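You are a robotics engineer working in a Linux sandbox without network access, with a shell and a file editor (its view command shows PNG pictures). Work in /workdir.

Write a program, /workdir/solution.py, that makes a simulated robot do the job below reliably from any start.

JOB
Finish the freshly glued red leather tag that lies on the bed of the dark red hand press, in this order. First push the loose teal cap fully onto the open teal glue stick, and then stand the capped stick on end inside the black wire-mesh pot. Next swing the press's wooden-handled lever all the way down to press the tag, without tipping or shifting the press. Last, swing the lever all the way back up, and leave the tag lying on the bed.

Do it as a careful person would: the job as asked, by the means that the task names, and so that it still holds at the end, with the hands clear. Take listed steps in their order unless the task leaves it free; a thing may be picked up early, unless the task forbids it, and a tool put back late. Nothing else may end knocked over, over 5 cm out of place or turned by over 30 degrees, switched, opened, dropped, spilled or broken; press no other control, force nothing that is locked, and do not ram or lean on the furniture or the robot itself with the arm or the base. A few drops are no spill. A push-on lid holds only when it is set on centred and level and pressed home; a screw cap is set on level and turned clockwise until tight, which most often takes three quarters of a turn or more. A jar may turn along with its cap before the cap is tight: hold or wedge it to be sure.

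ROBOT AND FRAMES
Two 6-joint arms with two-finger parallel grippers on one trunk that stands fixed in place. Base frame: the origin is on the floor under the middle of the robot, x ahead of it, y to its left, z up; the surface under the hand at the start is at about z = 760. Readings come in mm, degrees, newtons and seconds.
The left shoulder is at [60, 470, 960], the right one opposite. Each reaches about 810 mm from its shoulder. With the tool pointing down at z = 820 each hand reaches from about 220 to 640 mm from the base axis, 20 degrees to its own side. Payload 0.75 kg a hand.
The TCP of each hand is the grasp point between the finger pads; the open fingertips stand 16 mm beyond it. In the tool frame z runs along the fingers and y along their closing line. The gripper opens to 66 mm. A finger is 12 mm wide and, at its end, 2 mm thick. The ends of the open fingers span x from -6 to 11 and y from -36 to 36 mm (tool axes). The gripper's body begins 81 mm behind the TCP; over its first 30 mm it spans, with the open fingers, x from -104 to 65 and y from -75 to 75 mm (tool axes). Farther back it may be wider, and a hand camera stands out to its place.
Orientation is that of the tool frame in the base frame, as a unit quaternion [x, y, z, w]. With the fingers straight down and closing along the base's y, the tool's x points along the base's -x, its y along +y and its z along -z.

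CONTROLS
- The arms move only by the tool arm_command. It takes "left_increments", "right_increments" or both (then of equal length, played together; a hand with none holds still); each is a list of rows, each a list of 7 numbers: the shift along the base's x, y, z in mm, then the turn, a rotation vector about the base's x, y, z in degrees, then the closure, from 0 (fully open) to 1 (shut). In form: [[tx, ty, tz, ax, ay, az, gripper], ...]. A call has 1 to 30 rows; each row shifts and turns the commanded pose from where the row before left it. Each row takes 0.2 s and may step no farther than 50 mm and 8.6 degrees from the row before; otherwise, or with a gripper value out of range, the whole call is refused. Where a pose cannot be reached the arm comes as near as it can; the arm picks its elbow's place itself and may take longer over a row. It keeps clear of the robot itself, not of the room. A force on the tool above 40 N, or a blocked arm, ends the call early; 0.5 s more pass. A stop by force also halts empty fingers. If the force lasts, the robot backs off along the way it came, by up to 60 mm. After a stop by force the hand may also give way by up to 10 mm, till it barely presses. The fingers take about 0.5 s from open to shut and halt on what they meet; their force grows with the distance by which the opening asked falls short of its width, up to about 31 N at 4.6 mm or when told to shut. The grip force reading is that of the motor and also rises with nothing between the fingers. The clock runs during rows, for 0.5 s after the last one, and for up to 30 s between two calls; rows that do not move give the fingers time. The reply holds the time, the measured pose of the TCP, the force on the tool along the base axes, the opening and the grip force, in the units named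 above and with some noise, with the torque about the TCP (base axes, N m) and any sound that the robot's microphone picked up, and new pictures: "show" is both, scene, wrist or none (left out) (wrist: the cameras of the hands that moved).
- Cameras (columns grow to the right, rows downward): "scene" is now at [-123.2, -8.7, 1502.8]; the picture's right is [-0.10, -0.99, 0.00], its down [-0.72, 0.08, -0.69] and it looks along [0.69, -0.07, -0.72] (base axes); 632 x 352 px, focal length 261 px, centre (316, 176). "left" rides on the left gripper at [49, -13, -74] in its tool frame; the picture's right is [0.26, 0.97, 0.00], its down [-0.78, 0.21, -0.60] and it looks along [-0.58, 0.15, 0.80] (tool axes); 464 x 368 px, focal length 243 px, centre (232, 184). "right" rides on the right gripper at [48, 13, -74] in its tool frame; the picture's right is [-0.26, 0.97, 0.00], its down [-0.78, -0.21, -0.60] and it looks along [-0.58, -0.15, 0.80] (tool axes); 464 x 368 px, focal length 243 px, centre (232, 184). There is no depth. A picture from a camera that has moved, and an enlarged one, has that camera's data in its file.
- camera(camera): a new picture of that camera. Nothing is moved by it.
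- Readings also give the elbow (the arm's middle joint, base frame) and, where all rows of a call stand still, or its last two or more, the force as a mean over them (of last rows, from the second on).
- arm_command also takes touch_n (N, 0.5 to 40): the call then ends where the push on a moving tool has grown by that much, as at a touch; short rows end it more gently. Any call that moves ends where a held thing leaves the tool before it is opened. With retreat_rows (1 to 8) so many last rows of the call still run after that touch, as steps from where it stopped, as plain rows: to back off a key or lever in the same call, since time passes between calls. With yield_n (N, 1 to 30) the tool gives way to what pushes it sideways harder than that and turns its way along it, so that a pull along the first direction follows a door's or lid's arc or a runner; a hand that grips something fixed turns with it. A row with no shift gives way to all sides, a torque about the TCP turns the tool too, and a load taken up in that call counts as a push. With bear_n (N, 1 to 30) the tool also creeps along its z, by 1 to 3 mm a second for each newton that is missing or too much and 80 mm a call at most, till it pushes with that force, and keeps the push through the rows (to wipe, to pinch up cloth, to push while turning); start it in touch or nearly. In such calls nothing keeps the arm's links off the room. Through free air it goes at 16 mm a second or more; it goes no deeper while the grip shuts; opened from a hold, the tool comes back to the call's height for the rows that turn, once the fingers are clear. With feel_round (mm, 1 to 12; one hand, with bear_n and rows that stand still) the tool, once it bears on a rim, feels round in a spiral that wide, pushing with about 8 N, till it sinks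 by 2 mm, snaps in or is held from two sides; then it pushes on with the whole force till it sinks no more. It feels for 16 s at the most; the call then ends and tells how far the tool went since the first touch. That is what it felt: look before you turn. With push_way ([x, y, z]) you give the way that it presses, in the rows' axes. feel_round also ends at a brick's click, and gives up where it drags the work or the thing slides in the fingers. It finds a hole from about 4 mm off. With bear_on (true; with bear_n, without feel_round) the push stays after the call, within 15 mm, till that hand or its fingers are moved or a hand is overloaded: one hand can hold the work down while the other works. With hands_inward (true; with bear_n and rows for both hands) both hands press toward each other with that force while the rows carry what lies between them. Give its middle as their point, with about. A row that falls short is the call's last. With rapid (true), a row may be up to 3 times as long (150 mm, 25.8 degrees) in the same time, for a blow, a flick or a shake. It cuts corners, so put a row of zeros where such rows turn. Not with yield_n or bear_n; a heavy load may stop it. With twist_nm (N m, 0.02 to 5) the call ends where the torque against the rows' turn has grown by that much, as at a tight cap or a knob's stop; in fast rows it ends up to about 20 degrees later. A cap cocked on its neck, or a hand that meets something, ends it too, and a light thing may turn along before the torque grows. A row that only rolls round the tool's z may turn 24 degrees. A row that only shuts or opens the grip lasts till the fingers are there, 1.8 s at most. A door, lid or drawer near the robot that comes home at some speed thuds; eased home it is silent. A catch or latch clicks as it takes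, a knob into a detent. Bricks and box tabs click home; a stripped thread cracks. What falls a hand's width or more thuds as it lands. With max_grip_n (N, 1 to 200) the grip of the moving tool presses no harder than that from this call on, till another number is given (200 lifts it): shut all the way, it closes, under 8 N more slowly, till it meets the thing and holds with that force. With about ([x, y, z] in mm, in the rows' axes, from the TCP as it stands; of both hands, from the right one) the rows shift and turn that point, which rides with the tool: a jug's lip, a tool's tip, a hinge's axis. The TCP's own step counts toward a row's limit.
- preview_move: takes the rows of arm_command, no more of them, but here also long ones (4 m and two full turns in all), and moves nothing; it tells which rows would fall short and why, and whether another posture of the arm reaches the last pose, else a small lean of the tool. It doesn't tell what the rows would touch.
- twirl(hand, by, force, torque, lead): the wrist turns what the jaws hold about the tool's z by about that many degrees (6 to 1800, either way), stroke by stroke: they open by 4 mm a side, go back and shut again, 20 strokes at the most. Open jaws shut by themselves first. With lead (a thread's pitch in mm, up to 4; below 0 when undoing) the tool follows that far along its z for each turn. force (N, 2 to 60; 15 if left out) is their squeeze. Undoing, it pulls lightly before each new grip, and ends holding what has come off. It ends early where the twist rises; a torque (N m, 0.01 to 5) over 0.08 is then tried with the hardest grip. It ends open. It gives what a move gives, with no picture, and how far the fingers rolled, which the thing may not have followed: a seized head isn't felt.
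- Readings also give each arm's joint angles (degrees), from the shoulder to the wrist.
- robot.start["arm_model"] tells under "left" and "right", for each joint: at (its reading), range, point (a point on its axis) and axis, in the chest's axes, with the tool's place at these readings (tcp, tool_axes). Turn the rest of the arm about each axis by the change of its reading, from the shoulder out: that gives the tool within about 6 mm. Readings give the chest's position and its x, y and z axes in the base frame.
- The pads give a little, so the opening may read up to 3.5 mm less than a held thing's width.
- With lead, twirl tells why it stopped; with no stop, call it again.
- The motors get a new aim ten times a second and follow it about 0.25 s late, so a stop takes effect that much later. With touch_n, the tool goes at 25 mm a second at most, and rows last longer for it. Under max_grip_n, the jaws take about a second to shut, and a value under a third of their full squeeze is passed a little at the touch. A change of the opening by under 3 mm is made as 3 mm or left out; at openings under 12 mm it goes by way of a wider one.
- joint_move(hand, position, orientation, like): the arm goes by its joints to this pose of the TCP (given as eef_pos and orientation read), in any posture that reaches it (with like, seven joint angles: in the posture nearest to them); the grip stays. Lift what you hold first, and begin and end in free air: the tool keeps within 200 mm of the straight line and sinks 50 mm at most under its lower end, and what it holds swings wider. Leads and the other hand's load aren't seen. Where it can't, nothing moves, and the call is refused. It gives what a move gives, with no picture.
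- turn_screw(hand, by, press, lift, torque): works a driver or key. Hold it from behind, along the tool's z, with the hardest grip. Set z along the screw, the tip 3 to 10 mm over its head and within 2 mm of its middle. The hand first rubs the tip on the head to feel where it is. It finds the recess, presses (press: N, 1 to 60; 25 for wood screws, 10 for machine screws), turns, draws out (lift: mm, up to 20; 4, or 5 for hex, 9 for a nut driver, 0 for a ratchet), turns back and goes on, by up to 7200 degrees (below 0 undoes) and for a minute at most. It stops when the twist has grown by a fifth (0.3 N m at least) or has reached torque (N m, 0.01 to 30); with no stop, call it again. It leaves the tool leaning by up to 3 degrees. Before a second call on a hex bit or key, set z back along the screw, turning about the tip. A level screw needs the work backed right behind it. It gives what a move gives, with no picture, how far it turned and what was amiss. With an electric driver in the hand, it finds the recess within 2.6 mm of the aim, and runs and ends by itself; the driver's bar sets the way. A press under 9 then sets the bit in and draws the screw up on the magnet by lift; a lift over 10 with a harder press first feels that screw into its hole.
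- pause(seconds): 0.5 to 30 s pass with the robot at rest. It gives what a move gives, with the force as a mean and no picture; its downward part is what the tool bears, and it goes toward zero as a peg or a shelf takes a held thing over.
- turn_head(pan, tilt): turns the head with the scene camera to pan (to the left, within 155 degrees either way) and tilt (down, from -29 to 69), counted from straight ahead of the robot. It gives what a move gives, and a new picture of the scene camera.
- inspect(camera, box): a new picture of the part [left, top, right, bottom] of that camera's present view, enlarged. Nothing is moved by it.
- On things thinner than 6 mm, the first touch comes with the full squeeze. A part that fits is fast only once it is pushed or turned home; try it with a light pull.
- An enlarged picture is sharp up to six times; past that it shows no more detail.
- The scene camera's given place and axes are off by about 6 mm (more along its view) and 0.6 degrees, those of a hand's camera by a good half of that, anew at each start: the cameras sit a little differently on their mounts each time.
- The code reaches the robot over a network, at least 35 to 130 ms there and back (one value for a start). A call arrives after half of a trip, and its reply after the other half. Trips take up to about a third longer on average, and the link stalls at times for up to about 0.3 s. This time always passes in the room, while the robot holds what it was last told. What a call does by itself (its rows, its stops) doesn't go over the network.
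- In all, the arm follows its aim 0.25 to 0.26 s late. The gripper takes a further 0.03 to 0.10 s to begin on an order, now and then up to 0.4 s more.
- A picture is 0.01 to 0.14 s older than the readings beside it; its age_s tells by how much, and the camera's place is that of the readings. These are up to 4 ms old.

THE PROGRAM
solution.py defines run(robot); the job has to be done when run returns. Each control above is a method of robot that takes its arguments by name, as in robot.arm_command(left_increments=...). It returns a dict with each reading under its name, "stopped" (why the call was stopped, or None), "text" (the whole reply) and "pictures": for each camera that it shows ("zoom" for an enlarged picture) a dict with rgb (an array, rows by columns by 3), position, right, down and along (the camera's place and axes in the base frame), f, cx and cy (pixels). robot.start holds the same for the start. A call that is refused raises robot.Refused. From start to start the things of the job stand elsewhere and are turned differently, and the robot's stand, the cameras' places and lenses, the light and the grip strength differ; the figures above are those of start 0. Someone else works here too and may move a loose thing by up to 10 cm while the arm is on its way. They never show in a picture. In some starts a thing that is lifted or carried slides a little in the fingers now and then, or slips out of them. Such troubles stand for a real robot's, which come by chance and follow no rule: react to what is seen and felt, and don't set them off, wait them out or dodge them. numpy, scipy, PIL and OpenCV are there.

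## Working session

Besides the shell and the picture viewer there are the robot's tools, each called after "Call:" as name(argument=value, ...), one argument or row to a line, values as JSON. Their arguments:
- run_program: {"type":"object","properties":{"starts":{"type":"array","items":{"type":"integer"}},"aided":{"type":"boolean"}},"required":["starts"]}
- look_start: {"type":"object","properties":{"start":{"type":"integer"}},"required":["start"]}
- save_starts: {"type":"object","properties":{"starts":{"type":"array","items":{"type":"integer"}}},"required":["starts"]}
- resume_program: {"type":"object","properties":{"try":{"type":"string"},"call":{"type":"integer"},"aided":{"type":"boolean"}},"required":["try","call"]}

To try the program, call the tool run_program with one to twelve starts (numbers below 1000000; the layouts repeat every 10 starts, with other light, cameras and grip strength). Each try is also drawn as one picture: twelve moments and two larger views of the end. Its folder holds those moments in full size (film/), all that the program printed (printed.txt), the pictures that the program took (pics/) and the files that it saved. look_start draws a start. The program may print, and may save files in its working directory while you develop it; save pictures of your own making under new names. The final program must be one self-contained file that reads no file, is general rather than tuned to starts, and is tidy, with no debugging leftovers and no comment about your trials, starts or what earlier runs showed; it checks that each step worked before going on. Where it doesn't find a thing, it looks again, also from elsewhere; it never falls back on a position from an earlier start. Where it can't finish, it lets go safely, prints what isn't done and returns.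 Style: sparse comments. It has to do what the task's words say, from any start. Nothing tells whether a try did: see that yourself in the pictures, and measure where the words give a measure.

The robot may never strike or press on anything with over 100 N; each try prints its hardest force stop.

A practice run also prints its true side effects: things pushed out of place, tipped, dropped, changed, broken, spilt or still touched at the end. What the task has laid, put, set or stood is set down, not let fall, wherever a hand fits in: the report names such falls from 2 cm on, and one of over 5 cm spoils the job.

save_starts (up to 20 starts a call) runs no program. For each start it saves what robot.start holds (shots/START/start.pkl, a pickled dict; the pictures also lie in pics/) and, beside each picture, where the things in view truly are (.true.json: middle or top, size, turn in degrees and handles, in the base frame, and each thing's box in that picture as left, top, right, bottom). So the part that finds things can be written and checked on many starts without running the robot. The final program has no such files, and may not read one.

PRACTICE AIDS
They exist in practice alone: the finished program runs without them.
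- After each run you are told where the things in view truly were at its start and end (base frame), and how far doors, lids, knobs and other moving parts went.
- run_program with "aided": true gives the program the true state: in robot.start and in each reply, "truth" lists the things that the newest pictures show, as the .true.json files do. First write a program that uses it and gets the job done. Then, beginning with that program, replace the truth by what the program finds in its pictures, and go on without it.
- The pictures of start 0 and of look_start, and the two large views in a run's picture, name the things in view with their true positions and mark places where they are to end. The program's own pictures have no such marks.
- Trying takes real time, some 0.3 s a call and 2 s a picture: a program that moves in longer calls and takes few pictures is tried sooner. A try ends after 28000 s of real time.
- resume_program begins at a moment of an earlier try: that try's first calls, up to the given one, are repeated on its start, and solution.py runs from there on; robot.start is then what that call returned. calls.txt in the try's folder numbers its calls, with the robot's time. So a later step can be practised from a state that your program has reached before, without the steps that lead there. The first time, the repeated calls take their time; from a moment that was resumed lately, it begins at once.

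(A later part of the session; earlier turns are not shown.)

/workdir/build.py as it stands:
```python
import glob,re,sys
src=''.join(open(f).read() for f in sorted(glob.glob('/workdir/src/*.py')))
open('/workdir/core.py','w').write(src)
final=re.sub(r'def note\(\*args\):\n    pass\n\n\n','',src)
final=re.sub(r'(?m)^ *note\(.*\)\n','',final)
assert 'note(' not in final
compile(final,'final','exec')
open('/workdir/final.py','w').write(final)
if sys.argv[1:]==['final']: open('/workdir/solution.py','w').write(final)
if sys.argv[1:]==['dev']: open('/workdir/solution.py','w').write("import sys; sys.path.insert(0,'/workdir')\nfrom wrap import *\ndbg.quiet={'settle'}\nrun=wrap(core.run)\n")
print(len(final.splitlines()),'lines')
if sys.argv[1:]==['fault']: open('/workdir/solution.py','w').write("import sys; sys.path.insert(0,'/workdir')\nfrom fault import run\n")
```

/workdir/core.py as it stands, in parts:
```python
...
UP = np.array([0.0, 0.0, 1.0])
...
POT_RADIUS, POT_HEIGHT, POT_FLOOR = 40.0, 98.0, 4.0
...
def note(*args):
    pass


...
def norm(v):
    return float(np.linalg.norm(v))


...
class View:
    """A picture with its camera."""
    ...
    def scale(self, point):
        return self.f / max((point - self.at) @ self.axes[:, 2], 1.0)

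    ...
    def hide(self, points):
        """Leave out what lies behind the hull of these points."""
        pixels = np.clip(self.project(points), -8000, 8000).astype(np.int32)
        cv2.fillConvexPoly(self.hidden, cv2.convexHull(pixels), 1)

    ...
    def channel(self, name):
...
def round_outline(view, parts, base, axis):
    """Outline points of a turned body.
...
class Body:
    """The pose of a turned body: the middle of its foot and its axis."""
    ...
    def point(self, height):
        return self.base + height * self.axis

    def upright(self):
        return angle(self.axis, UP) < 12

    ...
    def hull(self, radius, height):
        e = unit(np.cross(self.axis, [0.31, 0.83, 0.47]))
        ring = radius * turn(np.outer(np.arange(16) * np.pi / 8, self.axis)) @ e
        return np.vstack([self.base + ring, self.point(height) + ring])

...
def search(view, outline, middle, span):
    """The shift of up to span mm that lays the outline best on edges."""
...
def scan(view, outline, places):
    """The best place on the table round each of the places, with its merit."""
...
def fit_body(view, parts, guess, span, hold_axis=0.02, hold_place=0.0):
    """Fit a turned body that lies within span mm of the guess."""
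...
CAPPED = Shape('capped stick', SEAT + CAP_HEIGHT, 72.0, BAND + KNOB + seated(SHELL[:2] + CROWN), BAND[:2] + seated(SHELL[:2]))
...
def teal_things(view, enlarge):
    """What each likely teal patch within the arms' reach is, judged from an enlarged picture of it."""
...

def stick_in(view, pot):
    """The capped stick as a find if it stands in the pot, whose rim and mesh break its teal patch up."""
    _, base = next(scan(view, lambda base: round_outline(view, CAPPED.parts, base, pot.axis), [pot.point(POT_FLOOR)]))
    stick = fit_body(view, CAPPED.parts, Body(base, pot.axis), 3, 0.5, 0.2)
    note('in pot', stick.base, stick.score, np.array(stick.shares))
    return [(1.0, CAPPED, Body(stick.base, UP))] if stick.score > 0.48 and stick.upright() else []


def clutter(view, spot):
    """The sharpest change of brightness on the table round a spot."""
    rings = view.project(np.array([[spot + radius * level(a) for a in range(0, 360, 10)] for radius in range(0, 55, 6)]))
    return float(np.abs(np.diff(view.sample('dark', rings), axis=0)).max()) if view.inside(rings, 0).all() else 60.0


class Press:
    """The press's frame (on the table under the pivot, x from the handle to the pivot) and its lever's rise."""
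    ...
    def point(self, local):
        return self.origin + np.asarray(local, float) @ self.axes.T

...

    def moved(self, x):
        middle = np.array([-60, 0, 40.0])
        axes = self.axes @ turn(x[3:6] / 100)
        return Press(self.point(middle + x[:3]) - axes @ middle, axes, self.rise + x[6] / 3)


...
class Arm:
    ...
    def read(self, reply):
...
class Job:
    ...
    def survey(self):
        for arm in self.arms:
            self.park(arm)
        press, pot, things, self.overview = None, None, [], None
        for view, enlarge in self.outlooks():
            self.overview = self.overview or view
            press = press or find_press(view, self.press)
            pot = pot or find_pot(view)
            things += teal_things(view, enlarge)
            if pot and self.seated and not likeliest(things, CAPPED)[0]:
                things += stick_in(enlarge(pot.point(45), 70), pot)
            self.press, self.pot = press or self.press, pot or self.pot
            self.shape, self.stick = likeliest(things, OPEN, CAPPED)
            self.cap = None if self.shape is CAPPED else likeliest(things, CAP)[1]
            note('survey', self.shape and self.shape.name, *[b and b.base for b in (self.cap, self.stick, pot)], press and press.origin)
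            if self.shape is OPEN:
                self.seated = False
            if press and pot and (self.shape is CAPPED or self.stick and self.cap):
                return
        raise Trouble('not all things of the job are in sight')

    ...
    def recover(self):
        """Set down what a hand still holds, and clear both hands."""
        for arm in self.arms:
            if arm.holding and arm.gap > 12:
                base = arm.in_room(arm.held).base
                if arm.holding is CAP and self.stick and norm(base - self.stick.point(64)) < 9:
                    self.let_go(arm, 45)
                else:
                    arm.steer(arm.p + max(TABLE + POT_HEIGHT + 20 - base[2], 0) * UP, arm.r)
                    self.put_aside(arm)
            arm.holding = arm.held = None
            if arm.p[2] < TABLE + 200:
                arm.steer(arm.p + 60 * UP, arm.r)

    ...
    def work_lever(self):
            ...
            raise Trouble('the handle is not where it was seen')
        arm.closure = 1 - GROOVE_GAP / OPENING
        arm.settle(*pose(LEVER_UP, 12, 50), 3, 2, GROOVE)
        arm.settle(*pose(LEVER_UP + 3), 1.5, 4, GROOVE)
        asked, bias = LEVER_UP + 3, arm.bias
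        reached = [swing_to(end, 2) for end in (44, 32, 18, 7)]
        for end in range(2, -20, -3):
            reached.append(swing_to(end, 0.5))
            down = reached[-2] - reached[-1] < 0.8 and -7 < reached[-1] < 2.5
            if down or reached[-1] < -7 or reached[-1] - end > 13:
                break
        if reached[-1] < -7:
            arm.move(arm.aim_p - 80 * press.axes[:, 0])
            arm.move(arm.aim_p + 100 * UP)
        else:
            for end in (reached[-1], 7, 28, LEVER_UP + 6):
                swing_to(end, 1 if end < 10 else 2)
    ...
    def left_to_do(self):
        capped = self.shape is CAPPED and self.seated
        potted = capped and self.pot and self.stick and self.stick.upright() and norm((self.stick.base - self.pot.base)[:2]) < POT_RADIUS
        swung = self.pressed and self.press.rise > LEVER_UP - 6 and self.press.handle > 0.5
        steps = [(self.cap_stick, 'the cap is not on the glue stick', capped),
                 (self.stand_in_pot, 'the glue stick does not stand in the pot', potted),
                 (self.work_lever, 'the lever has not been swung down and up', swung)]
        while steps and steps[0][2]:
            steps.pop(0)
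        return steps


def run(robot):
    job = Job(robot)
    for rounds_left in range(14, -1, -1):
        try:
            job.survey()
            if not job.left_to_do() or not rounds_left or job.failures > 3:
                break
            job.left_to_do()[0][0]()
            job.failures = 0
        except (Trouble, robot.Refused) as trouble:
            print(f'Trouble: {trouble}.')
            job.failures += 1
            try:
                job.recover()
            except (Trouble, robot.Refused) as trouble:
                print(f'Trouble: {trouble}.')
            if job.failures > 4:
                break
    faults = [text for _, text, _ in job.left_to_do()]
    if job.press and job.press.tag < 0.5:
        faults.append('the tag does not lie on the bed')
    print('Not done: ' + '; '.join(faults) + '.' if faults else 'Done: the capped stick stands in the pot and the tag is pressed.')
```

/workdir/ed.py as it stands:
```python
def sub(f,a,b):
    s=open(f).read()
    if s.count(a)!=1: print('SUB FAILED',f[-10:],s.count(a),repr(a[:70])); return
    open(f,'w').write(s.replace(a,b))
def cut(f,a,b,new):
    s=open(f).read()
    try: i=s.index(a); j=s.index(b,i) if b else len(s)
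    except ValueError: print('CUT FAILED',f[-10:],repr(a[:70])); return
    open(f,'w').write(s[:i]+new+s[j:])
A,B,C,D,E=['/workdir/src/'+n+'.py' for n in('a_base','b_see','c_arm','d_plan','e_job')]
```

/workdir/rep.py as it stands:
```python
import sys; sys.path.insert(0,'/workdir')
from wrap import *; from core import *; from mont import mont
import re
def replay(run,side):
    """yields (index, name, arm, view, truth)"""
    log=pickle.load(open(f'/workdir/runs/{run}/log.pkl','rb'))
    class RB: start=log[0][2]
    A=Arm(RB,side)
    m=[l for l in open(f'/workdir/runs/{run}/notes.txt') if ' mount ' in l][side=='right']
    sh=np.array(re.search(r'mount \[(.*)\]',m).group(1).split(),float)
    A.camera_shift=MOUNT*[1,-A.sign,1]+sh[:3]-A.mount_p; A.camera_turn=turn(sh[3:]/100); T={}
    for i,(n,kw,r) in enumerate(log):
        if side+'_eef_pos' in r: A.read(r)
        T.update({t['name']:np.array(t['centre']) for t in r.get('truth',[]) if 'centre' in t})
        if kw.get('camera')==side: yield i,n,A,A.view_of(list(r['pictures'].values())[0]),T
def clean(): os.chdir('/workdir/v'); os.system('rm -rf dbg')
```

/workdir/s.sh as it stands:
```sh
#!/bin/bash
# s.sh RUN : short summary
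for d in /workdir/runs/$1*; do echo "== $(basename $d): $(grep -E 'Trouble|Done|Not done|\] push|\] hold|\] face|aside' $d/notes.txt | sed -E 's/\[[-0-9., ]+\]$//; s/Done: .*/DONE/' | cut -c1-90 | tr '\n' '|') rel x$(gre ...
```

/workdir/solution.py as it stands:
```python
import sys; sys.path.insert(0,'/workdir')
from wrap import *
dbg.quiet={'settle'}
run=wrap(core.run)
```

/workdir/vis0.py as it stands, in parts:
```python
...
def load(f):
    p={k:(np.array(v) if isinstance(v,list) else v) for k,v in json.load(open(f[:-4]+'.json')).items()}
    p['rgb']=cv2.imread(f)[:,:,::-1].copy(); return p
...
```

Call:
run_program(
  starts=[300,301,302,303,304,305,306,307,308,309,314,317],
)

```text
start 300: the program ran to its end; ended at 184 s after 160 calls; force stops 0; side effects: none; picture: runs/041_start300/film.png
truly, at the start (base frame, mm): glue stick middle [470.0, -64.0, 797.0], turned 147.0 degrees; tool pot middle [571.0, -29.0, 809.0], turned 40.0 degrees; press lever middle [491.0, 100.0, 902.0], turned to -48.0 degrees (shut -48.0, open 1.0); glue cap middle [430.0, -150.0, 770.0], turned -90.0 degrees; red leather blank middle [498.0, 100.0, 791.0], turned -90.0 degrees; embossing press middle [467.0, 100.0, 792.0], turned -90.0 degrees; torn envelope middle [547.0, -190.0, 782.0], turned -90.0 degrees; purple gem jar middle [542.0, -247.0, 782.0], turned -90.0 degrees
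truly, at the end (base frame, mm): glue stick middle [585.0, -13.0, 801.0], turned 153.0 degrees; tool pot middle [567.0, -28.0, 809.0], turned 39.0 degrees; press lever middle [491.0, 100.0, 902.0], turned to -48.0 degrees (shut -48.0, open 1.0); microfibre cloth middle [387.0, 483.0, 763.0], its own corners [[265.0, 609.0, 763.0], [260.0, 370.0, 764.0], [502.0, 363.0, 763.0], [506.0, 601.0, 763.0]], 100% lying open; purple gem jar middle [542.0, -247.0, 782.0], turned -90.0 degrees; gold star snap box middle [557.0, -355.0, 773.0], turned -91.0 degrees
truly, parts that move: press lever turns from -48 (shut) to 1 (open) degrees: -48 at the start, -48 to 0.2 on the way, -48 at the end; organiser lid turns from 0 (shut) to 144 (open) degrees: 144.1 at the start, 144.1 to 144.1 on the way, 144.1 at the end; teal setter grip slides from 0 (shut) to 40 (open) mm: -0 at the start, -0 to -0 on the way, -0 at the end

start 301: the program ran to its end; ended at 175 s after 144 calls; force stops 0; side effects: none; picture: runs/041_start301/film.png
truly, at the start (base frame, mm): glue stick middle [336.0, -11.0, 797.0], turned -54.0 degrees; tool pot middle [524.0, -69.0, 809.0], turned -160.0 degrees; press lever middle [491.0, 100.0, 902.0], turned to -48.0 degrees (shut -48.0, open 1.0); glue cap middle [430.0, -150.0, 770.0], turned -90.0 degrees; red leather blank middle [498.0, 100.0, 791.0], turned -90.0 degrees; embossing press middle [467.0, 100.0, 792.0], turned -90.0 degrees; torn envelope middle [547.0, -190.0, 782.0], turned -90.0 degrees; purple gem jar middle [542.0, -247.0, 782.0], turned -90.0 degrees; topaz gem jar middle [562.0, -247.0, 782.0], turned -90.0 degrees; amber gem jar middle [582.0, -247.0, 782.0], turned -90.0 degrees; ribbon slide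 middle [557.0, -302.0, 763.0], turned -90.0 degrees; mauve gem jar middle [602.0, -247.0, 782.0], turned -90.0 degrees; gold star snap box middle [557.0, -355.0, 773.0], turned -91.0 degrees; bead organiser middle [601.0, -300.0, 787.0], turned -90.0 degrees; seed bead bag middle [634.0, -188.0, 788.0], turned -90.0 degrees; rose gem jar middle [622.0, -247.0, 782.0], turned -90.0 degrees
truly, at the end (base frame, mm): glue stick middle [537.0, -57.0, 801.0], turned -71.0 degrees; tool pot middle [524.0, -69.0, 809.0], turned -160.0 degrees; press lever middle [491.0, 100.0, 902.0], turned to -48.0 degrees (shut -48.0, open 1.0); microfibre cloth middle [387.0, 483.0, 763.0], its own corners [[265.0, 609.0, 763.0], [260.0, 370.0, 764.0], [502.0, 363.0, 763.0], [506.0, 602.0, 763.0]], 100% lying open; eyelet pot lid middle [549.0, -411.0, 788.0], turned -90.0 degrees; purple gem jar middle [542.0, -247.0, 782.0], turned -90.0 degrees; gold star snap box middle [557.0, -355.0, 773.0], turned -91.0 degrees
truly, parts that move: press lever turns from -48 (shut) to 1 (open) degrees: -48 at the start, -48 to 0.2 on the way, -48 at the end; teal setter grip slides from 0 (shut) to 40 (open) mm: -0 at the start, -0 to -0 on the way, -0 at the end; organiser lid turns from 0 (shut) to 144 (open) degrees: 144.1 at the start, 144.1 to 144.1 on the way, 144.1 at the end; red setter grip slides from 0 (shut) to 40 (open) mm: -0 at the start, -0 to -0 on the way, -0 at the end

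start 302: the program ran to its end; ended at 180 s after 148 calls; force stops 0; side effects: none; picture: runs/041_start302/film.png
truly, at the start (base frame, mm): glue stick middle [478.0, -99.0, 797.0], turned -105.0 degrees; tool pot middle [566.0, -23.0, 809.0], turned -150.0 degrees; press lever middle [491.0, 100.0, 902.0], turned to -48.0 degrees (shut -48.0, open 1.0); glue cap middle [430.0, -150.0, 770.0], turned -90.0 degrees; red leather blank middle [498.0, 100.0, 791.0], turned -90.0 degrees; embossing press middle [467.0, 100.0, 792.0], turned -90.0 degrees; torn envelope middle [547.0, -190.0, 782.0], turned -90.0 degrees; purple gem jar middle [542.0, -247.0, 782.0], turned -90.0 degrees; topaz gem jar middle [562.0, -247.0, 782.0], turned -90.0 degrees
truly, at the end (base frame, mm): glue stick middle [582.0, -8.0, 801.0], turned -105.0 degrees; tool pot middle [566.0, -23.0, 809.0], turned -150.0 degrees; press lever middle [491.0, 100.0, 902.0], turned to -48.0 degrees (shut -48.0, open 1.0); microfibre cloth middle [387.0, 483.0, 763.0], its own corners [[265.0, 609.0, 763.0], [260.0, 370.0, 764.0], [502.0, 363.0, 763.0], [506.0, 601.0, 763.0]], 100% lying open; eyelet pot lid middle [549.0, -411.0, 788.0], turned -90.0 degrees; purple gem jar middle [542.0, -247.0, 782.0], turned -90.0 degrees; gold star snap box middle [557.0, -355.0, 773.0], turned -91.0 degrees; ribbon slide middle [557.0, -302.0, 763.0], turned -90.0 degrees; red leather blank middle [498.0, 100.0, 791.0], turned -90.0 degrees
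truly, parts that move: press lever turns from -48 (shut) to 1 (open) degrees: -48 at the start, -48 to 0.3 on the way, -48 at the end; teal setter grip slides from 0 (shut) to 40 (open) mm: -0 at the start, -0 to -0 on the way, -0 at the end; organiser lid turns from 0 (shut) to 144 (open) degrees: 144.1 at the start, 144.1 to 144.1 on the way, 144.1 at the end

start 303: the program ran to its end; ended at 195 s after 161 calls; force stops 0; side effects: none; picture: runs/041_start303/film.png
truly, at the start (base frame, mm): glue stick middle [465.0, -86.0, 797.0], turned 156.0 degrees; tool pot middle [589.0, -89.0, 809.0], turned -29.0 degrees; press lever middle [491.0, 100.0, 902.0], turned to -48.0 degrees (shut -48.0, open 1.0); red leather blank middle [498.0, 100.0, 791.0], turned -90.0 degrees; embossing press middle [467.0, 100.0, 792.0], turned -90.0 degrees; glue cap middle [430.0, -150.0, 770.0], turned -90.0 degrees
truly, at the end (base frame, mm): glue stick middle [609.0, -76.0, 801.0], turned 151.0 degrees; tool pot middle [589.0, -89.0, 809.0], turned -29.0 degrees; press lever middle [491.0, 100.0, 902.0], turned to -48.0 degrees (shut -48.0, open 1.0); microfibre cloth middle [387.0, 483.0, 763.0], its own corners [[265.0, 609.0, 763.0], [260.0, 370.0, 764.0], [502.0, 363.0, 763.0], [506.0, 601.0, 763.0]], 100% lying open; eyelet pot lid middle [549.0, -411.0, 788.0], turned -90.0 degrees; purple gem jar middle [542.0, -247.0, 782.0], turned -90.0 degrees; gold star snap box middle [557.0, -355.0, 773.0], turned -91.0 degrees; red leather blank middle [498.0, 100.0, 791.0], turned -90.0 degrees
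truly, parts that move: press lever turns from -48 (shut) to 1 (open) degrees: -48 at the start, -48 to 0.3 on the way, -48 at the end; teal setter grip slides from 0 (shut) to 40 (open) mm: -0 at the start, -0 to -0 on the way, -0 at the end; red setter grip slides from 0 (shut) to 40 (open) mm: -0 at the start, -0 to -0 on the way, -0 at the end; organiser lid turns from 0 (shut) to 144 (open) degrees: 144.1 at the start, 144.1 to 144.1 on the way, 144.1 at the end

start 304: the program ran to its end; ended at 191 s after 154 calls; force stops 0; side effects: none; picture: runs/041_start304/film.png
truly, at the start (base frame, mm): glue stick middle [372.0, -107.0, 797.0], turned -122.0 degrees; tool pot middle [509.0, -94.0, 809.0], turned 0.0 degrees; press lever middle [491.0, 50.0, 902.0], turned to -48.0 degrees (shut -48.0, open 1.0); glue cap middle [430.0, -200.0, 770.0], turned -90.0 degrees; torn envelope middle [547.0, -240.0, 782.0], turned -90.0 degrees; purple gem jar middle [542.0, -297.0, 782.0], turned -90.0 degrees; brad box middle [549.0, -238.0, 767.0], turned -90.0 degrees; topaz gem jar middle [562.0, -297.0, 782.0], turned -90.0 degrees; red leather blank middle [498.0, 50.0, 791.0], turned -90.0 degrees; amber gem jar middle [582.0, -297.0, 782.0], turned -90.0 degrees; embossing press middle [467.0, 50.0, 792.0], turned -90.0 degrees; ribbon slide middle [557.0, -352.0, 763.0], turned -90.0 degrees; mauve gem jar middle [602.0, -297.0, 782.0], turned -90.0 degrees; gold star snap box middle [557.0, -405.0, 773.0], turned -91.0 degrees; bead organiser middle [601.0, -350.0, 787.0], turned -90.0 degrees; rose gem jar middle [622.0, -297.0, 782.0], turned -90.0 degrees
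truly, at the end (base frame, mm): glue stick middle [516.0, -86.0, 801.0], turned -132.0 degrees; tool pot middle [509.0, -94.0, 809.0], turned 0.0 degrees; press lever middle [491.0, 50.0, 902.0], turned to -48.0 degrees (shut -48.0, open 1.0); microfibre cloth middle [387.0, 433.0, 763.0], its own corners [[265.0, 559.0, 763.0], [260.0, 320.0, 764.0], [502.0, 313.0, 763.0], [506.0, 552.0, 763.0]], 100% lying open; purple gem jar middle [542.0, -297.0, 782.0], turned -90.0 degrees; glue cap middle [516.0, -86.0, 833.0], turned -87.0 degrees; torn envelope middle [547.0, -240.0, 782.0], turned -90.0 degrees; topaz gem jar middle [562.0, -297.0, 782.0], turned -90.0 degrees; gold star snap box middle [557.0, -405.0, 773.0], turned -91.0 degrees; ribbon slide middle [557.0, -352.0, 763.0], turned -90.0 degrees; brad box middle [549.0, -238.0, 767.0], turned -90.0 degrees
truly, parts that move: press lever turns from -48 (shut) to 1 (open) degrees: -48 at the start, -48 to 0.3 on the way, -48 at the end; teal setter grip slides from 0 (shut) to 40 (open) mm: -0 at the start, -0 to -0 on the way, -0 at the end; organiser lid turns from 0 (shut) to 144 (open) degrees: 144.1 at the start, 144.1 to 144.1 on the way, 144.1 at the end; red setter grip slides from 0 (shut) to 40 (open) mm: -0 at the start, -0 to -0 on the way, -0 at the end

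start 305: the program ran to its end; ended at 191 s after 154 calls; force stops 0; side effects: none; picture: runs/041_start305/film.png
truly, at the start (base frame, mm): glue stick middle [356.0, 16.0, 797.0], turned -97.0 degrees; tool pot middle [534.0, 11.0, 809.0], turned 151.0 degrees; press lever middle [541.0, 150.0, 902.0], turned to -48.0 degrees (shut -48.0, open 1.0); glue cap middle [480.0, -100.0, 770.0], turned -90.0 degrees; red leather blank middle [548.0, 150.0, 791.0], turned -90.0 degrees; embossing press middle [517.0, 150.0, 792.0], turned -90.0 degrees
truly, at the end (base frame, mm): glue stick middle [547.0, -4.0, 801.0], turned -82.0 degrees; tool pot middle [534.0, 11.0, 809.0], turned 151.0 degrees; press lever middle [541.0, 150.0, 902.0], turned to -48.0 degrees (shut -48.0, open 1.0); microfibre cloth middle [437.0, 533.0, 763.0], its own corners [[315.0, 659.0, 763.0], [310.0, 420.0, 764.0], [552.0, 413.0, 763.0], [556.0, 652.0, 763.0]], 100% lying open
truly, parts that move: press lever turns from -48 (shut) to 1 (open) degrees: -48 at the start, -48 to 0.3 on the way, -48 at the end; teal setter grip slides from 0 (shut) to 40 (open) mm: -0 at the start, -0 to -0 on the way, -0 at the end; red setter grip slides from 0 (shut) to 40 (open) mm: -0 at the start, -0 to -0 on the way, -0 at the end

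start 306: the program ran to its end; ended at 177 s after 146 calls; force stops 0; side effects: none; picture: runs/041_start306/film.png
truly, at the start (base frame, mm): glue stick middle [354.0, 52.0, 797.0], turned 40.0 degrees; tool pot middle [507.0, 0.0, 809.0], turned 11.0 degrees; press lever middle [491.0, 150.0, 902.0], turned to -48.0 degrees (shut -48.0, open 1.0); glue cap middle [430.0, -100.0, 770.0], turned -90.0 degrees; red leather blank middle [498.0, 150.0, 791.0], turned -90.0 degrees; embossing press middle [467.0, 150.0, 792.0], turned -90.0 degrees; torn envelope middle [547.0, -140.0, 782.0], turned -90.0 degrees; purple gem jar middle [542.0, -197.0, 782.0], turned -90.0 degrees; topaz gem jar middle [562.0, -197.0, 782.0], turned -90.0 degrees; amber gem jar middle [582.0, -197.0, 782.0], turned -90.0 degrees
truly, at the end (base frame, mm): glue stick middle [520.0, 17.0, 801.0], turned 27.0 degrees; tool pot middle [507.0, 0.0, 809.0], turned 11.0 degrees; press lever middle [491.0, 150.0, 902.0], turned to -48.0 degrees (shut -48.0, open 1.0); microfibre cloth middle [387.0, 533.0, 763.0], its own corners [[265.0, 659.0, 763.0], [260.0, 420.0, 764.0], [502.0, 413.0, 763.0], [506.0, 652.0, 763.0]], 100% lying open; red leather blank middle [498.0, 150.0, 791.0], turned -90.0 degrees; eyelet pot lid middle [549.0, -361.0, 788.0], turned -90.0 degrees; embossing press middle [467.0, 150.0, 792.0], turned -90.0 degrees; gold star snap box middle [557.0, -305.0, 773.0], turned -91.0 degrees
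truly, parts that move: press lever turns from -48 (shut) to 1 (open) degrees: -48 at the start, -48 to 0.3 on the way, -48 at the end; organiser lid turns from 0 (shut) to 144 (open) degrees: 144.1 at the start, 144.1 to 144.1 on the way, 144.1 at the end

start 307: the program ran to its end; ended at 184 s after 143 calls; force stops 0; side effects: none; picture: runs/041_start307/film.png
truly, at the start (base frame, mm): glue stick middle [309.0, -57.0, 797.0], turned -66.0 degrees; tool pot middle [649.0, 154.0, 809.0], turned -123.0 degrees; press lever middle [491.0, 200.0, 902.0], turned to -48.0 degrees (shut -48.0, open 1.0); glue cap middle [430.0, -50.0, 770.0], turned -90.0 degrees; torn envelope middle [547.0, -90.0, 782.0], turned -90.0 degrees; red leather blank middle [498.0, 200.0, 791.0], turned -90.0 degrees; embossing press middle [467.0, 200.0, 792.0], turned -90.0 degrees; purple gem jar middle [542.0, -147.0, 782.0], turned -90.0 degrees; topaz gem jar middle [562.0, -147.0, 782.0], turned -90.0 degrees; amber gem jar middle [582.0, -147.0, 782.0], turned -90.0 degrees; ribbon slide middle [557.0, -202.0, 763.0], turned -90.0 degrees
truly, at the end (base frame, mm): glue stick middle [670.0, 143.0, 801.0], turned -30.0 degrees; tool pot middle [649.0, 154.0, 809.0], turned -123.0 degrees; press lever middle [491.0, 200.0, 902.0], turned to -48.0 degrees (shut -48.0, open 1.0); red leather blank middle [498.0, 200.0, 791.0], turned -90.0 degrees; embossing press middle [467.0, 200.0, 792.0], turned -90.0 degrees; eyelet pot lid middle [549.0, -311.0, 788.0], turned -90.0 degrees; microfibre cloth middle [387.0, 583.0, 763.0], its own corners [[265.0, 709.0, 763.0], [260.0, 470.0, 764.0], [502.0, 463.0, 763.0], [506.0, 702.0, 763.0]], 100%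 lying open; gold star snap box middle [557.0, -255.0, 773.0], turned -91.0 degrees
truly, parts that move: press lever turns from -48 (shut) to 1 (open) degrees: -48 at the start, -48 to 0.3 on the way, -48 at the end; teal setter grip slides from 0 (shut) to 40 (open) mm: -0 at the start, -0 to -0 on the way, -0 at the end; organiser lid turns from 0 (shut) to 144 (open) degrees: 144.1 at the start, 144.1 to 144.1 on the way, 144.1 at the end; red setter grip slides from 0 (shut) to 40 (open) mm: -0 at the start, -0 to -0 on the way, -0 at the end

start 308: the program ran to its end; ended at 177 s after 147 calls; force stops 0; side effects: none; picture: runs/041_start308/film.png
truly, at the start (base frame, mm): glue stick middle [353.0, -113.0, 797.0], turned 70.0 degrees; tool pot middle [454.0, -46.0, 809.0], turned 67.0 degrees; press lever middle [491.0, 100.0, 902.0], turned to -48.0 degrees (shut -48.0, open 1.0); glue cap middle [430.0, -150.0, 770.0], turned -90.0 degrees; torn envelope middle [547.0, -190.0, 782.0], turned -90.0 degrees; red leather blank middle [498.0, 100.0, 791.0], turned -90.0 degrees; purple gem jar middle [542.0, -247.0, 782.0], turned -90.0 degrees; embossing press middle [467.0, 100.0, 792.0], turned -90.0 degrees; topaz gem jar middle [562.0, -247.0, 782.0], turned -90.0 degrees; amber gem jar middle [582.0, -247.0, 782.0], turned -90.0 degrees; ribbon slide middle [557.0, -302.0, 763.0], turned -90.0 degrees; mauve gem jar middle [602.0, -247.0, 782.0], turned -90.0 degrees; gold star snap box middle [557.0, -355.0, 773.0], turned -91.0 degrees
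truly, at the end (base frame, mm): glue stick middle [457.0, -39.0, 801.0], turned 67.0 degrees; tool pot middle [454.0, -46.0, 809.0], turned 67.0 degrees; press lever middle [491.0, 100.0, 902.0], turned to -48.0 degrees (shut -48.0, open 1.0); microfibre cloth middle [387.0, 483.0, 763.0], its own corners [[265.0, 609.0, 763.0], [260.0, 370.0, 764.0], [502.0, 363.0, 763.0], [506.0, 601.0, 763.0]], 100% lying open; eyelet pot lid middle [549.0, -411.0, 788.0], turned -90.0 degrees; purple gem jar middle [542.0, -247.0, 782.0], turned -90.0 degrees; gold star snap box middle [557.0, -355.0, 773.0], turned -91.0 degrees; glue cap middle [457.0, -39.0, 833.0], turned -80.0 degrees; ribbon slide middle [557.0, -302.0, 763.0], turned -90.0 degrees; topaz gem jar middle [562.0, -247.0, 782.0], turned -90.0 degrees; torn envelope middle [547.0, -190.0, 782.0], turned -90.0 degrees
truly, parts that move: press lever turns from -48 (shut) to 1 (open) degrees: -48 at the start, -48 to 0.3 on the way, -48 at the end; organiser lid turns from 0 (shut) to 144 (open) degrees: 144.1 at the start, 144.1 to 144.1 on the way, 144.1 at the end

start 309: the program ran to its end; ended at 169 s after 139 calls; force stops 0; side effects: none; picture: runs/041_start309/film.png
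truly, at the start (base frame, mm): glue stick middle [417.0, -35.0, 797.0], turned 123.0 degrees; tool pot middle [582.0, -33.0, 809.0], turned -3.0 degrees; press lever middle [491.0, 100.0, 902.0], turned to -48.0 degrees (shut -48.0, open 1.0); glue cap middle [430.0, -150.0, 770.0], turned -90.0 degrees; red leather blank middle [498.0, 100.0, 791.0], turned -90.0 degrees; embossing press middle [467.0, 100.0, 792.0], turned -90.0 degrees; torn envelope middle [547.0, -190.0, 782.0], turned -90.0 degrees
truly, at the end (base frame, mm): glue stick middle [600.0, -21.0, 801.0], turned 135.0 degrees; tool pot middle [580.0, -33.0, 809.0], turned -3.0 degrees; press lever middle [491.0, 100.0, 902.0], turned to -48.0 degrees (shut -48.0, open 1.0); microfibre cloth middle [387.0, 483.0, 763.0], its own corners [[265.0, 609.0, 763.0], [260.0, 370.0, 764.0], [502.0, 363.0, 763.0], [506.0, 601.0, 763.0]], 100% lying open; eyelet pot lid middle [549.0, -411.0, 788.0], turned -90.0 degrees; purple gem jar middle [542.0, -247.0, 782.0], turned -90.0 degrees; gold star snap box middle [557.0, -355.0, 773.0], turned -91.0 degrees; red leather blank middle [498.0, 100.0, 791.0], turned -90.0 degrees
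truly, parts that move: press lever turns from -48 (shut) to 1 (open) degrees: -48 at the start, -48 to 0.3 on the way, -48 at the end; teal setter grip slides from 0 (shut) to 40 (open) mm: -0 at the start, -0 to -0 on the way, -0 at the end; red setter grip slides from 0 (shut) to 40 (open) mm: -0 at the start, -0 to -0 on the way, -0 at the end; organiser lid turns from 0 (shut) to 144 (open) degrees: 144.1 at the start, 144.1 to 144.1 on the way, 144.1 at the end

start 314: the program ran to its end; ended at 192 s after 155 calls; force stops 0; side effects: none; picture: runs/041_start314/film.png
truly, at the start (base frame, mm): glue stick middle [372.0, -107.0, 797.0], turned -122.0 degrees; tool pot middle [509.0, -94.0, 809.0], turned 0.0 degrees; press lever middle [491.0, 50.0, 902.0], turned to -48.0 degrees (shut -48.0, open 1.0); glue cap middle [430.0, -200.0, 770.0], turned -90.0 degrees; red leather blank middle [498.0, 50.0, 791.0], turned -90.0 degrees; embossing press middle [467.0, 50.0, 792.0], turned -90.0 degrees; torn envelope middle [547.0, -240.0, 782.0], turned -90.0 degrees; purple gem jar middle [542.0, -297.0, 782.0], turned -90.0 degrees; topaz gem jar middle [562.0, -297.0, 782.0], turned -90.0 degrees; amber gem jar middle [582.0, -297.0, 782.0], turned -90.0 degrees; mauve gem jar middle [602.0, -297.0, 782.0], turned -90.0 degrees
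truly, at the end (base frame, mm): glue stick middle [517.0, -87.0, 801.0], turned -132.0 degrees; tool pot middle [509.0, -94.0, 809.0], turned 0.0 degrees; press lever middle [491.0, 50.0, 902.0], turned to -48.0 degrees (shut -48.0, open 1.0); microfibre cloth middle [387.0, 433.0, 763.0], its own corners [[265.0, 559.0, 763.0], [260.0, 320.0, 764.0], [502.0, 313.0, 763.0], [506.0, 552.0, 763.0]], 100% lying open; purple gem jar middle [542.0, -297.0, 782.0], turned -90.0 degrees; glue cap middle [517.0, -87.0, 833.0], turned -88.0 degrees; torn envelope middle [547.0, -240.0, 782.0], turned -90.0 degrees; topaz gem jar middle [562.0, -297.0, 782.0], turned -90.0 degrees; gold star snap box middle [557.0, -405.0, 773.0], turned -91.0 degrees; ribbon slide middle [557.0, -352.0, 763.0], turned -90.0 degrees
truly, parts that move: press lever turns from -48 (shut) to 1 (open) degrees: -48 at the start, -48 to 0.3 on the way, -48 at the end; teal setter grip slides from 0 (shut) to 40 (open) mm: -0 at the start, -0 to -0 on the way, -0 at the end; organiser lid turns from 0 (shut) to 144 (open) degrees: 144.1 at the start, 144.1 to 144.1 on the way, 144.1 at the end; red setter grip slides from 0 (shut) to 40 (open) mm: -0 at the start, -0 to -0 on the way, -0 at the end

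start 317: the program ran to its end; ended at 188 s after 143 calls; force stops 0; side effects: none; picture: runs/041_start317/film.png
truly, at the start (base frame, mm): glue stick middle [309.0, -57.0, 797.0], turned -66.0 degrees; tool pot middle [649.0, 154.0, 809.0], turned -123.0 degrees; press lever middle [491.0, 200.0, 902.0], turned to -48.0 degrees (shut -48.0, open 1.0); red leather blank middle [498.0, 200.0, 791.0], turned -90.0 degrees; embossing press middle [467.0, 200.0, 792.0], turned -90.0 degrees; glue cap middle [430.0, -50.0, 770.0], turned -90.0 degrees; gilding wax lid middle [600.0, 430.0, 778.0], turned -90.0 degrees; torn envelope middle [547.0, -90.0, 782.0], turned -90.0 degrees; gilding wax tin middle [600.0, 430.0, 770.0], turned -90.0 degrees; purple gem jar middle [542.0, -147.0, 782.0], turned -90.0 degrees; topaz gem jar middle [562.0, -147.0, 782.0], turned -90.0 degrees; microfibre cloth middle [387.0, 583.0, 763.0], its own corners [[265.0, 709.0, 763.0], [260.0, 470.0, 764.0], [502.0, 463.0, 763.0], [506.0, 701.0, 763.0]], 100% lying open; amber gem jar middle [582.0, -147.0, 782.0], turned -90.0 degrees; ribbon slide middle [557.0, -202.0, 763.0], turned -90.0 degrees
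truly, at the end (base frame, mm): glue stick middle [668.0, 141.0, 801.0], turned -33.0 degrees; tool pot middle [649.0, 155.0, 809.0], turned -123.0 degrees; press lever middle [491.0, 200.0, 902.0], turned to -48.0 degrees (shut -48.0, open 1.0); red leather blank middle [498.0, 200.0, 791.0], turned -90.0 degrees; embossing press middle [467.0, 200.0, 792.0], turned -90.0 degrees; microfibre cloth middle [387.0, 583.0, 763.0], its own corners [[265.0, 709.0, 763.0], [260.0, 470.0, 764.0], [502.0, 463.0, 763.0], [506.0, 701.0, 763.0]], 100% lying open; gold star snap box middle [557.0, -255.0, 773.0], turned -91.0 degrees
truly, parts that move: press lever turns from -48 (shut) to 1 (open) degrees: -48 at the start, -48 to 0.3 on the way, -48 at the end; teal setter grip slides from 0 (shut) to 40 (open) mm: -0 at the start, -0 to -0 on the way, -0 at the end; red setter grip slides from 0 (shut) to 40 (open) mm: -0 at the start, -0 to -0 on the way, -0 at the end
```

```bash
cd /workdir; cp -r src v/src_041; cp final.py v/final_041.py; ./s.sh 041; grep -h "\] lever" runs/041*/notes.txt | awk '{if ($3==44) printf "\n"; if ($3<8 && last>$3) printf "%s:%s(%s) ",$3,$4,$NF; last=$3}'; echo
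```

```text
== 041_start300: [8] hold right 12 40.48|[12] face 0.51 28.21|[63] push 12 ['snap']|[73] hold right 40 34.08|DONE| rel x9
== 041_start301: [8] hold right 12 39.66|[12] face 0.35 31.19|[44] push 12 ['snap']|[54] hold right 24 58.4|DONE| rel x4
== 041_start302: [8] hold right 12 40.75|[12] face 0.53 29.05|[46] push 12 ['snap']|[56] hold right 35 41.58|DONE| rel x4
== 041_start303: [8] hold right 12 40.16|[12] face 0.48 30.57|[44] push 12 []|[49] push 14 ['snap']|[59] hold right 35 42.91|DONE| rel x6
== 041_start304: [8] hold right 12 35.31|[12] face 0.59 33.9|[44] push 12 ['snap']|[54] hold right 18 49.12|DONE| rel x4
== 041_start305: [8] hold right 12 41.99|[12] face 0.72 30.64|[50] push 12 ['snap']|[60] hold left 30 -56.87|DONE| rel x5
== 041_start306: [8] hold right 12 44.18|[12] face 0.32 27.51|[48] push 12 ['snap']|[58] hold right 35 60.1|DONE| rel x5
== 041_start307: [8] hold right 12 48.96|[12] face 0.56 29.61|[43] push 12 ['snap']|[53] hold left 35 -65.06|DONE| rel x3
== 041_start308: [8] hold right 12 41.9|[12] face 0.73 29.81|[40] push 12 ['snap']|[50] hold right 12 51.77|DONE| rel x3
== 041_start309: [8] hold right 12 39.76|[12] face 0.71 31.08|[48] push 12 ['snap']|[58] hold right 40 29.89|DONE| rel x5
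== 041_start314: [8] hold right 12 36.77|[12] face 0.59 33.71|[46] push 12 ['snap']|[56] hold right 12 50.24|DONE| rel x5
== 041_start317: [8] hold right 12 47.65|[12] face 0.61 25.72|[44] push 12 ['snap']|[54] hold left 40 -73.67|DONE| rel x4

7:9.77(8.07]) 2:4.73(7.77]) -1:1.82(8.18]) -4:-0.11(11.84]) -7:-0.49(15.11]) 
7:9.13(6.73]) 2:4.72(7.78]) -1:1.74(7.73]) -4:-0.28(10.41]) -7:-0.51(16.52]) 
7:10.46(7.07]) 2:6.45(8.19]) -1:3.18(]) -4:0.5(]) -7:-0.71(]) -10:-0.77(22.11]) 
7:9.55(7.08]) 2:5.67(8.99]) -1:2.33(8.72]) -4:-0.46(10.86]) -7:-0.68(20.62]) 
7:10.18(]) 2:6.38(8.86]) -1:3.33(8.58]) -4:0.45(8.95]) -7:-0.67(17.78]) -10:-0.66(]) 
7:7.49(4.93]) 2:3.83(7.24]) -1:1.02(7.62]) -4:-0.35(11.42]) -7:-0.57(21.75]) 
7:9.25(]) 2:4.07(8.74]) -1:0.99(]) -4:-0.12(18.15]) -7:-0.16(26.84]) 
7:9.09(7.84]) 2:4.3(7.97]) -1:0.79(7.83]) -4:-0.22(16.58]) -7:-0.24(22.15]) 
7:9.32(6.62]) 2:5.73(]) -1:2.83(8.34]) -4:0.05(]) -7:-0.04(20.18]) 
7:10.02(4.61]) 2:5.65(7.88]) -1:2.4(8.27]) -4:-0.83(]) -7:-1.0(18.37]) 
7:9.35(3.73]) 2:6.2(8.71]) -1:3.05(8.72]) -4:-0.29(9.33]) -7:-0.55(20.22]) 
7:9.43(8.88]) 2:4.43(8.64]) -1:1.06(8.68]) -4:-0.31(19.49]) -7:-0.34(29.18]) 
```

```bash
cd /workdir && cat > v/e5.py <<'E'
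from ed import *
sub(E,"down = reached[-2] - reached[-1] < 0.8 and","down = reached[-3] - reached[-1] < 2 and")
cut(B,"def stick_in(","def clutter(",'''def stick_in(view, pot):
    """The capped stick as a find if it stands or leans in the pot, whose rim and mesh break its teal patch up."""
    _, base = next(scan(view, lambda base: round_outline(view, CAPPED.parts, base, pot.axis), [pot.point(POT_FLOOR)]))
    stick = fit_body(view, CAPPED.parts, Body(base, pot.axis), 3, 0.5, 0.2)
    note('in pot', stick.base, stick.score, np.array(stick.shares))
    if stick.score > 0.48 and stick.upright():
        return [(1.0, CAPPED, Body(stick.base, UP))]
    view.hide(pot.hull(POT_RADIUS, POT_HEIGHT))
    tints = view.channel('tint')[view.hidden > 0]
    area = np.sum(tints > np.median(tints) + 15) / view.scale(pot.point(50)) ** 2
    note('teal in pot', float(area))
    return [(0.65, CAPPED, Body(pot.point(POT_FLOOR), [0.5, 0, 1]))] if area > 450 else []


''')
sub(B,"    def moved(self, x):\n        middle",'''    def raise_onto(self, body, eye):
        """A thing that was taken to be on the table but is seen against the bed or the plate rests on that."""
        for height, front, back in ((30.0, -88, -16), (14.5, -185, -88)):
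            shift = (eye - body.base) * height / (eye - body.base)[2]
            x, y, _ = self.axes.T @ (body.point(10) + shift - self.origin)
            if front < x < back and abs(y) < 44:
                return Body(body.base + shift, body.axis)
        return body

    def moved(self, x):
        middle''')
sub(E,"            things += teal_things(view, enlarge)\n","            things += [(merit, shape, press.raise_onto(body, view.at) if press and body else body)\n                       for merit, shape, body in teal_things(view, enlarge)]\n")
sub(E,"self.stick and self.stick.upright() and norm(","self.stick and norm(")
sub(E,"    if job.press and job.press.tag < 0.5:","    if not faults and not job.stick.upright():\n        faults.append('the glue stick leans in the pot')\n    if job.press and job.press.tag < 0.5:")
E
python3 v/e5.py && python3 build.py fault && cat > v/t15.py <<'E'
import sys; sys.path.insert(0,'/workdir')
from rep import *
import core,glob
core.note=lambda *a: print('   ',*[x for x in a]) if a[0] in('teal in pot',) else None
for run in ['040_start242','041_start300','041_start305','041_start307','041_start309']:
    log=pickle.load(open(f'/workdir/runs/{run}/log.pkl','rb'))
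    t=open(f'/workdir/runs/{run}/notes.txt').read()
    import re
    for m in list(re.finditer(r'\[(\d+)\] in pot.*\n\[\d+\] survey .*?\[([^\]]*)\] \[[^\]]*\]\n',t))[:9]:
        c=int(m.group(1)); pot=Body(np.array(m.group(2).split(),float),UP)
        v=View(log[c][2]['pictures']['zoom'])
        v.hide(pot.hull(POT_RADIUS, POT_HEIGHT)); tints = v.channel('tint')[v.hidden > 0]
        print(run,c,[int(np.sum(tints > np.median(tints) + k) / v.scale(pot.point(50)) ** 2) for k in (10,15,20)])
    v=View(log[6][2]['pictures']['zoom']) if 'zoom' in log[6][2].get('pictures',{}) else None
    pot=Body(np.array(re.search(r'survey .*?\[([^\]]*)\] \[[^\]]*\]\n',t).group(1).split(),float),UP)
    v.hide(pot.hull(POT_RADIUS, POT_HEIGHT)); tints = v.channel('tint')[v.hidden > 0]
    print(run,'empty',[int(np.sum(tints > np.median(tints) + k) / v.scale(pot.point(50)) ** 2) for k in (10,15,20)])
E
python3 v/t15.py; grep -h "in pot" runs/03[3-9]*/notes.txt runs/041*/notes.txt | grep -v nothing | sed -E 's/.*\] ([0-9.]+) \[.*/\1/' | sort | uniq -c | tr '\n' ' '
```

```text
1505 lines
040_start242 84 [825, 559, 247]
040_start242 87 [824, 576, 255]
040_start242 90 [871, 625, 276]
040_start242 94 [647, 506, 346]
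040_start242 97 [531, 421, 319]
040_start242 100 [0, 0, 0]
040_start242 106 [981, 782, 483]
040_start242 112 [796, 678, 532]
040_start242 115 [0, 0, 0]
040_start242 empty [0, 0, 0]
041_start300 132 [1117, 988, 877]
041_start300 160 [1116, 986, 877]
041_start300 empty [0, 0, 0]
041_start305 124 [1144, 1023, 907]
041_start305 154 [1143, 1022, 907]
041_start305 empty [0, 0, 0]
041_start307 115 [1115, 978, 820]
041_start307 143 [1118, 979, 824]
041_start307 empty [0, 0, 0]
041_start309 111 [1084, 954, 798]
041_start309 139 [1083, 960, 802]
041_start309 empty [0, 0, 0]
      6 0.0       2 0.05       6 0.07       4 0.08       3 0.09       7 0.1       3 0.11       4 0.12       2 0.14       1 0.74       1 0.75       8 0.76       3 0.77       2 0.78       3 0.79       3 0.8       6 0.81      11 0.82       4 0.83       5 0.84      12 0.85       4 0.86       4 0.87       1 0.88 
```

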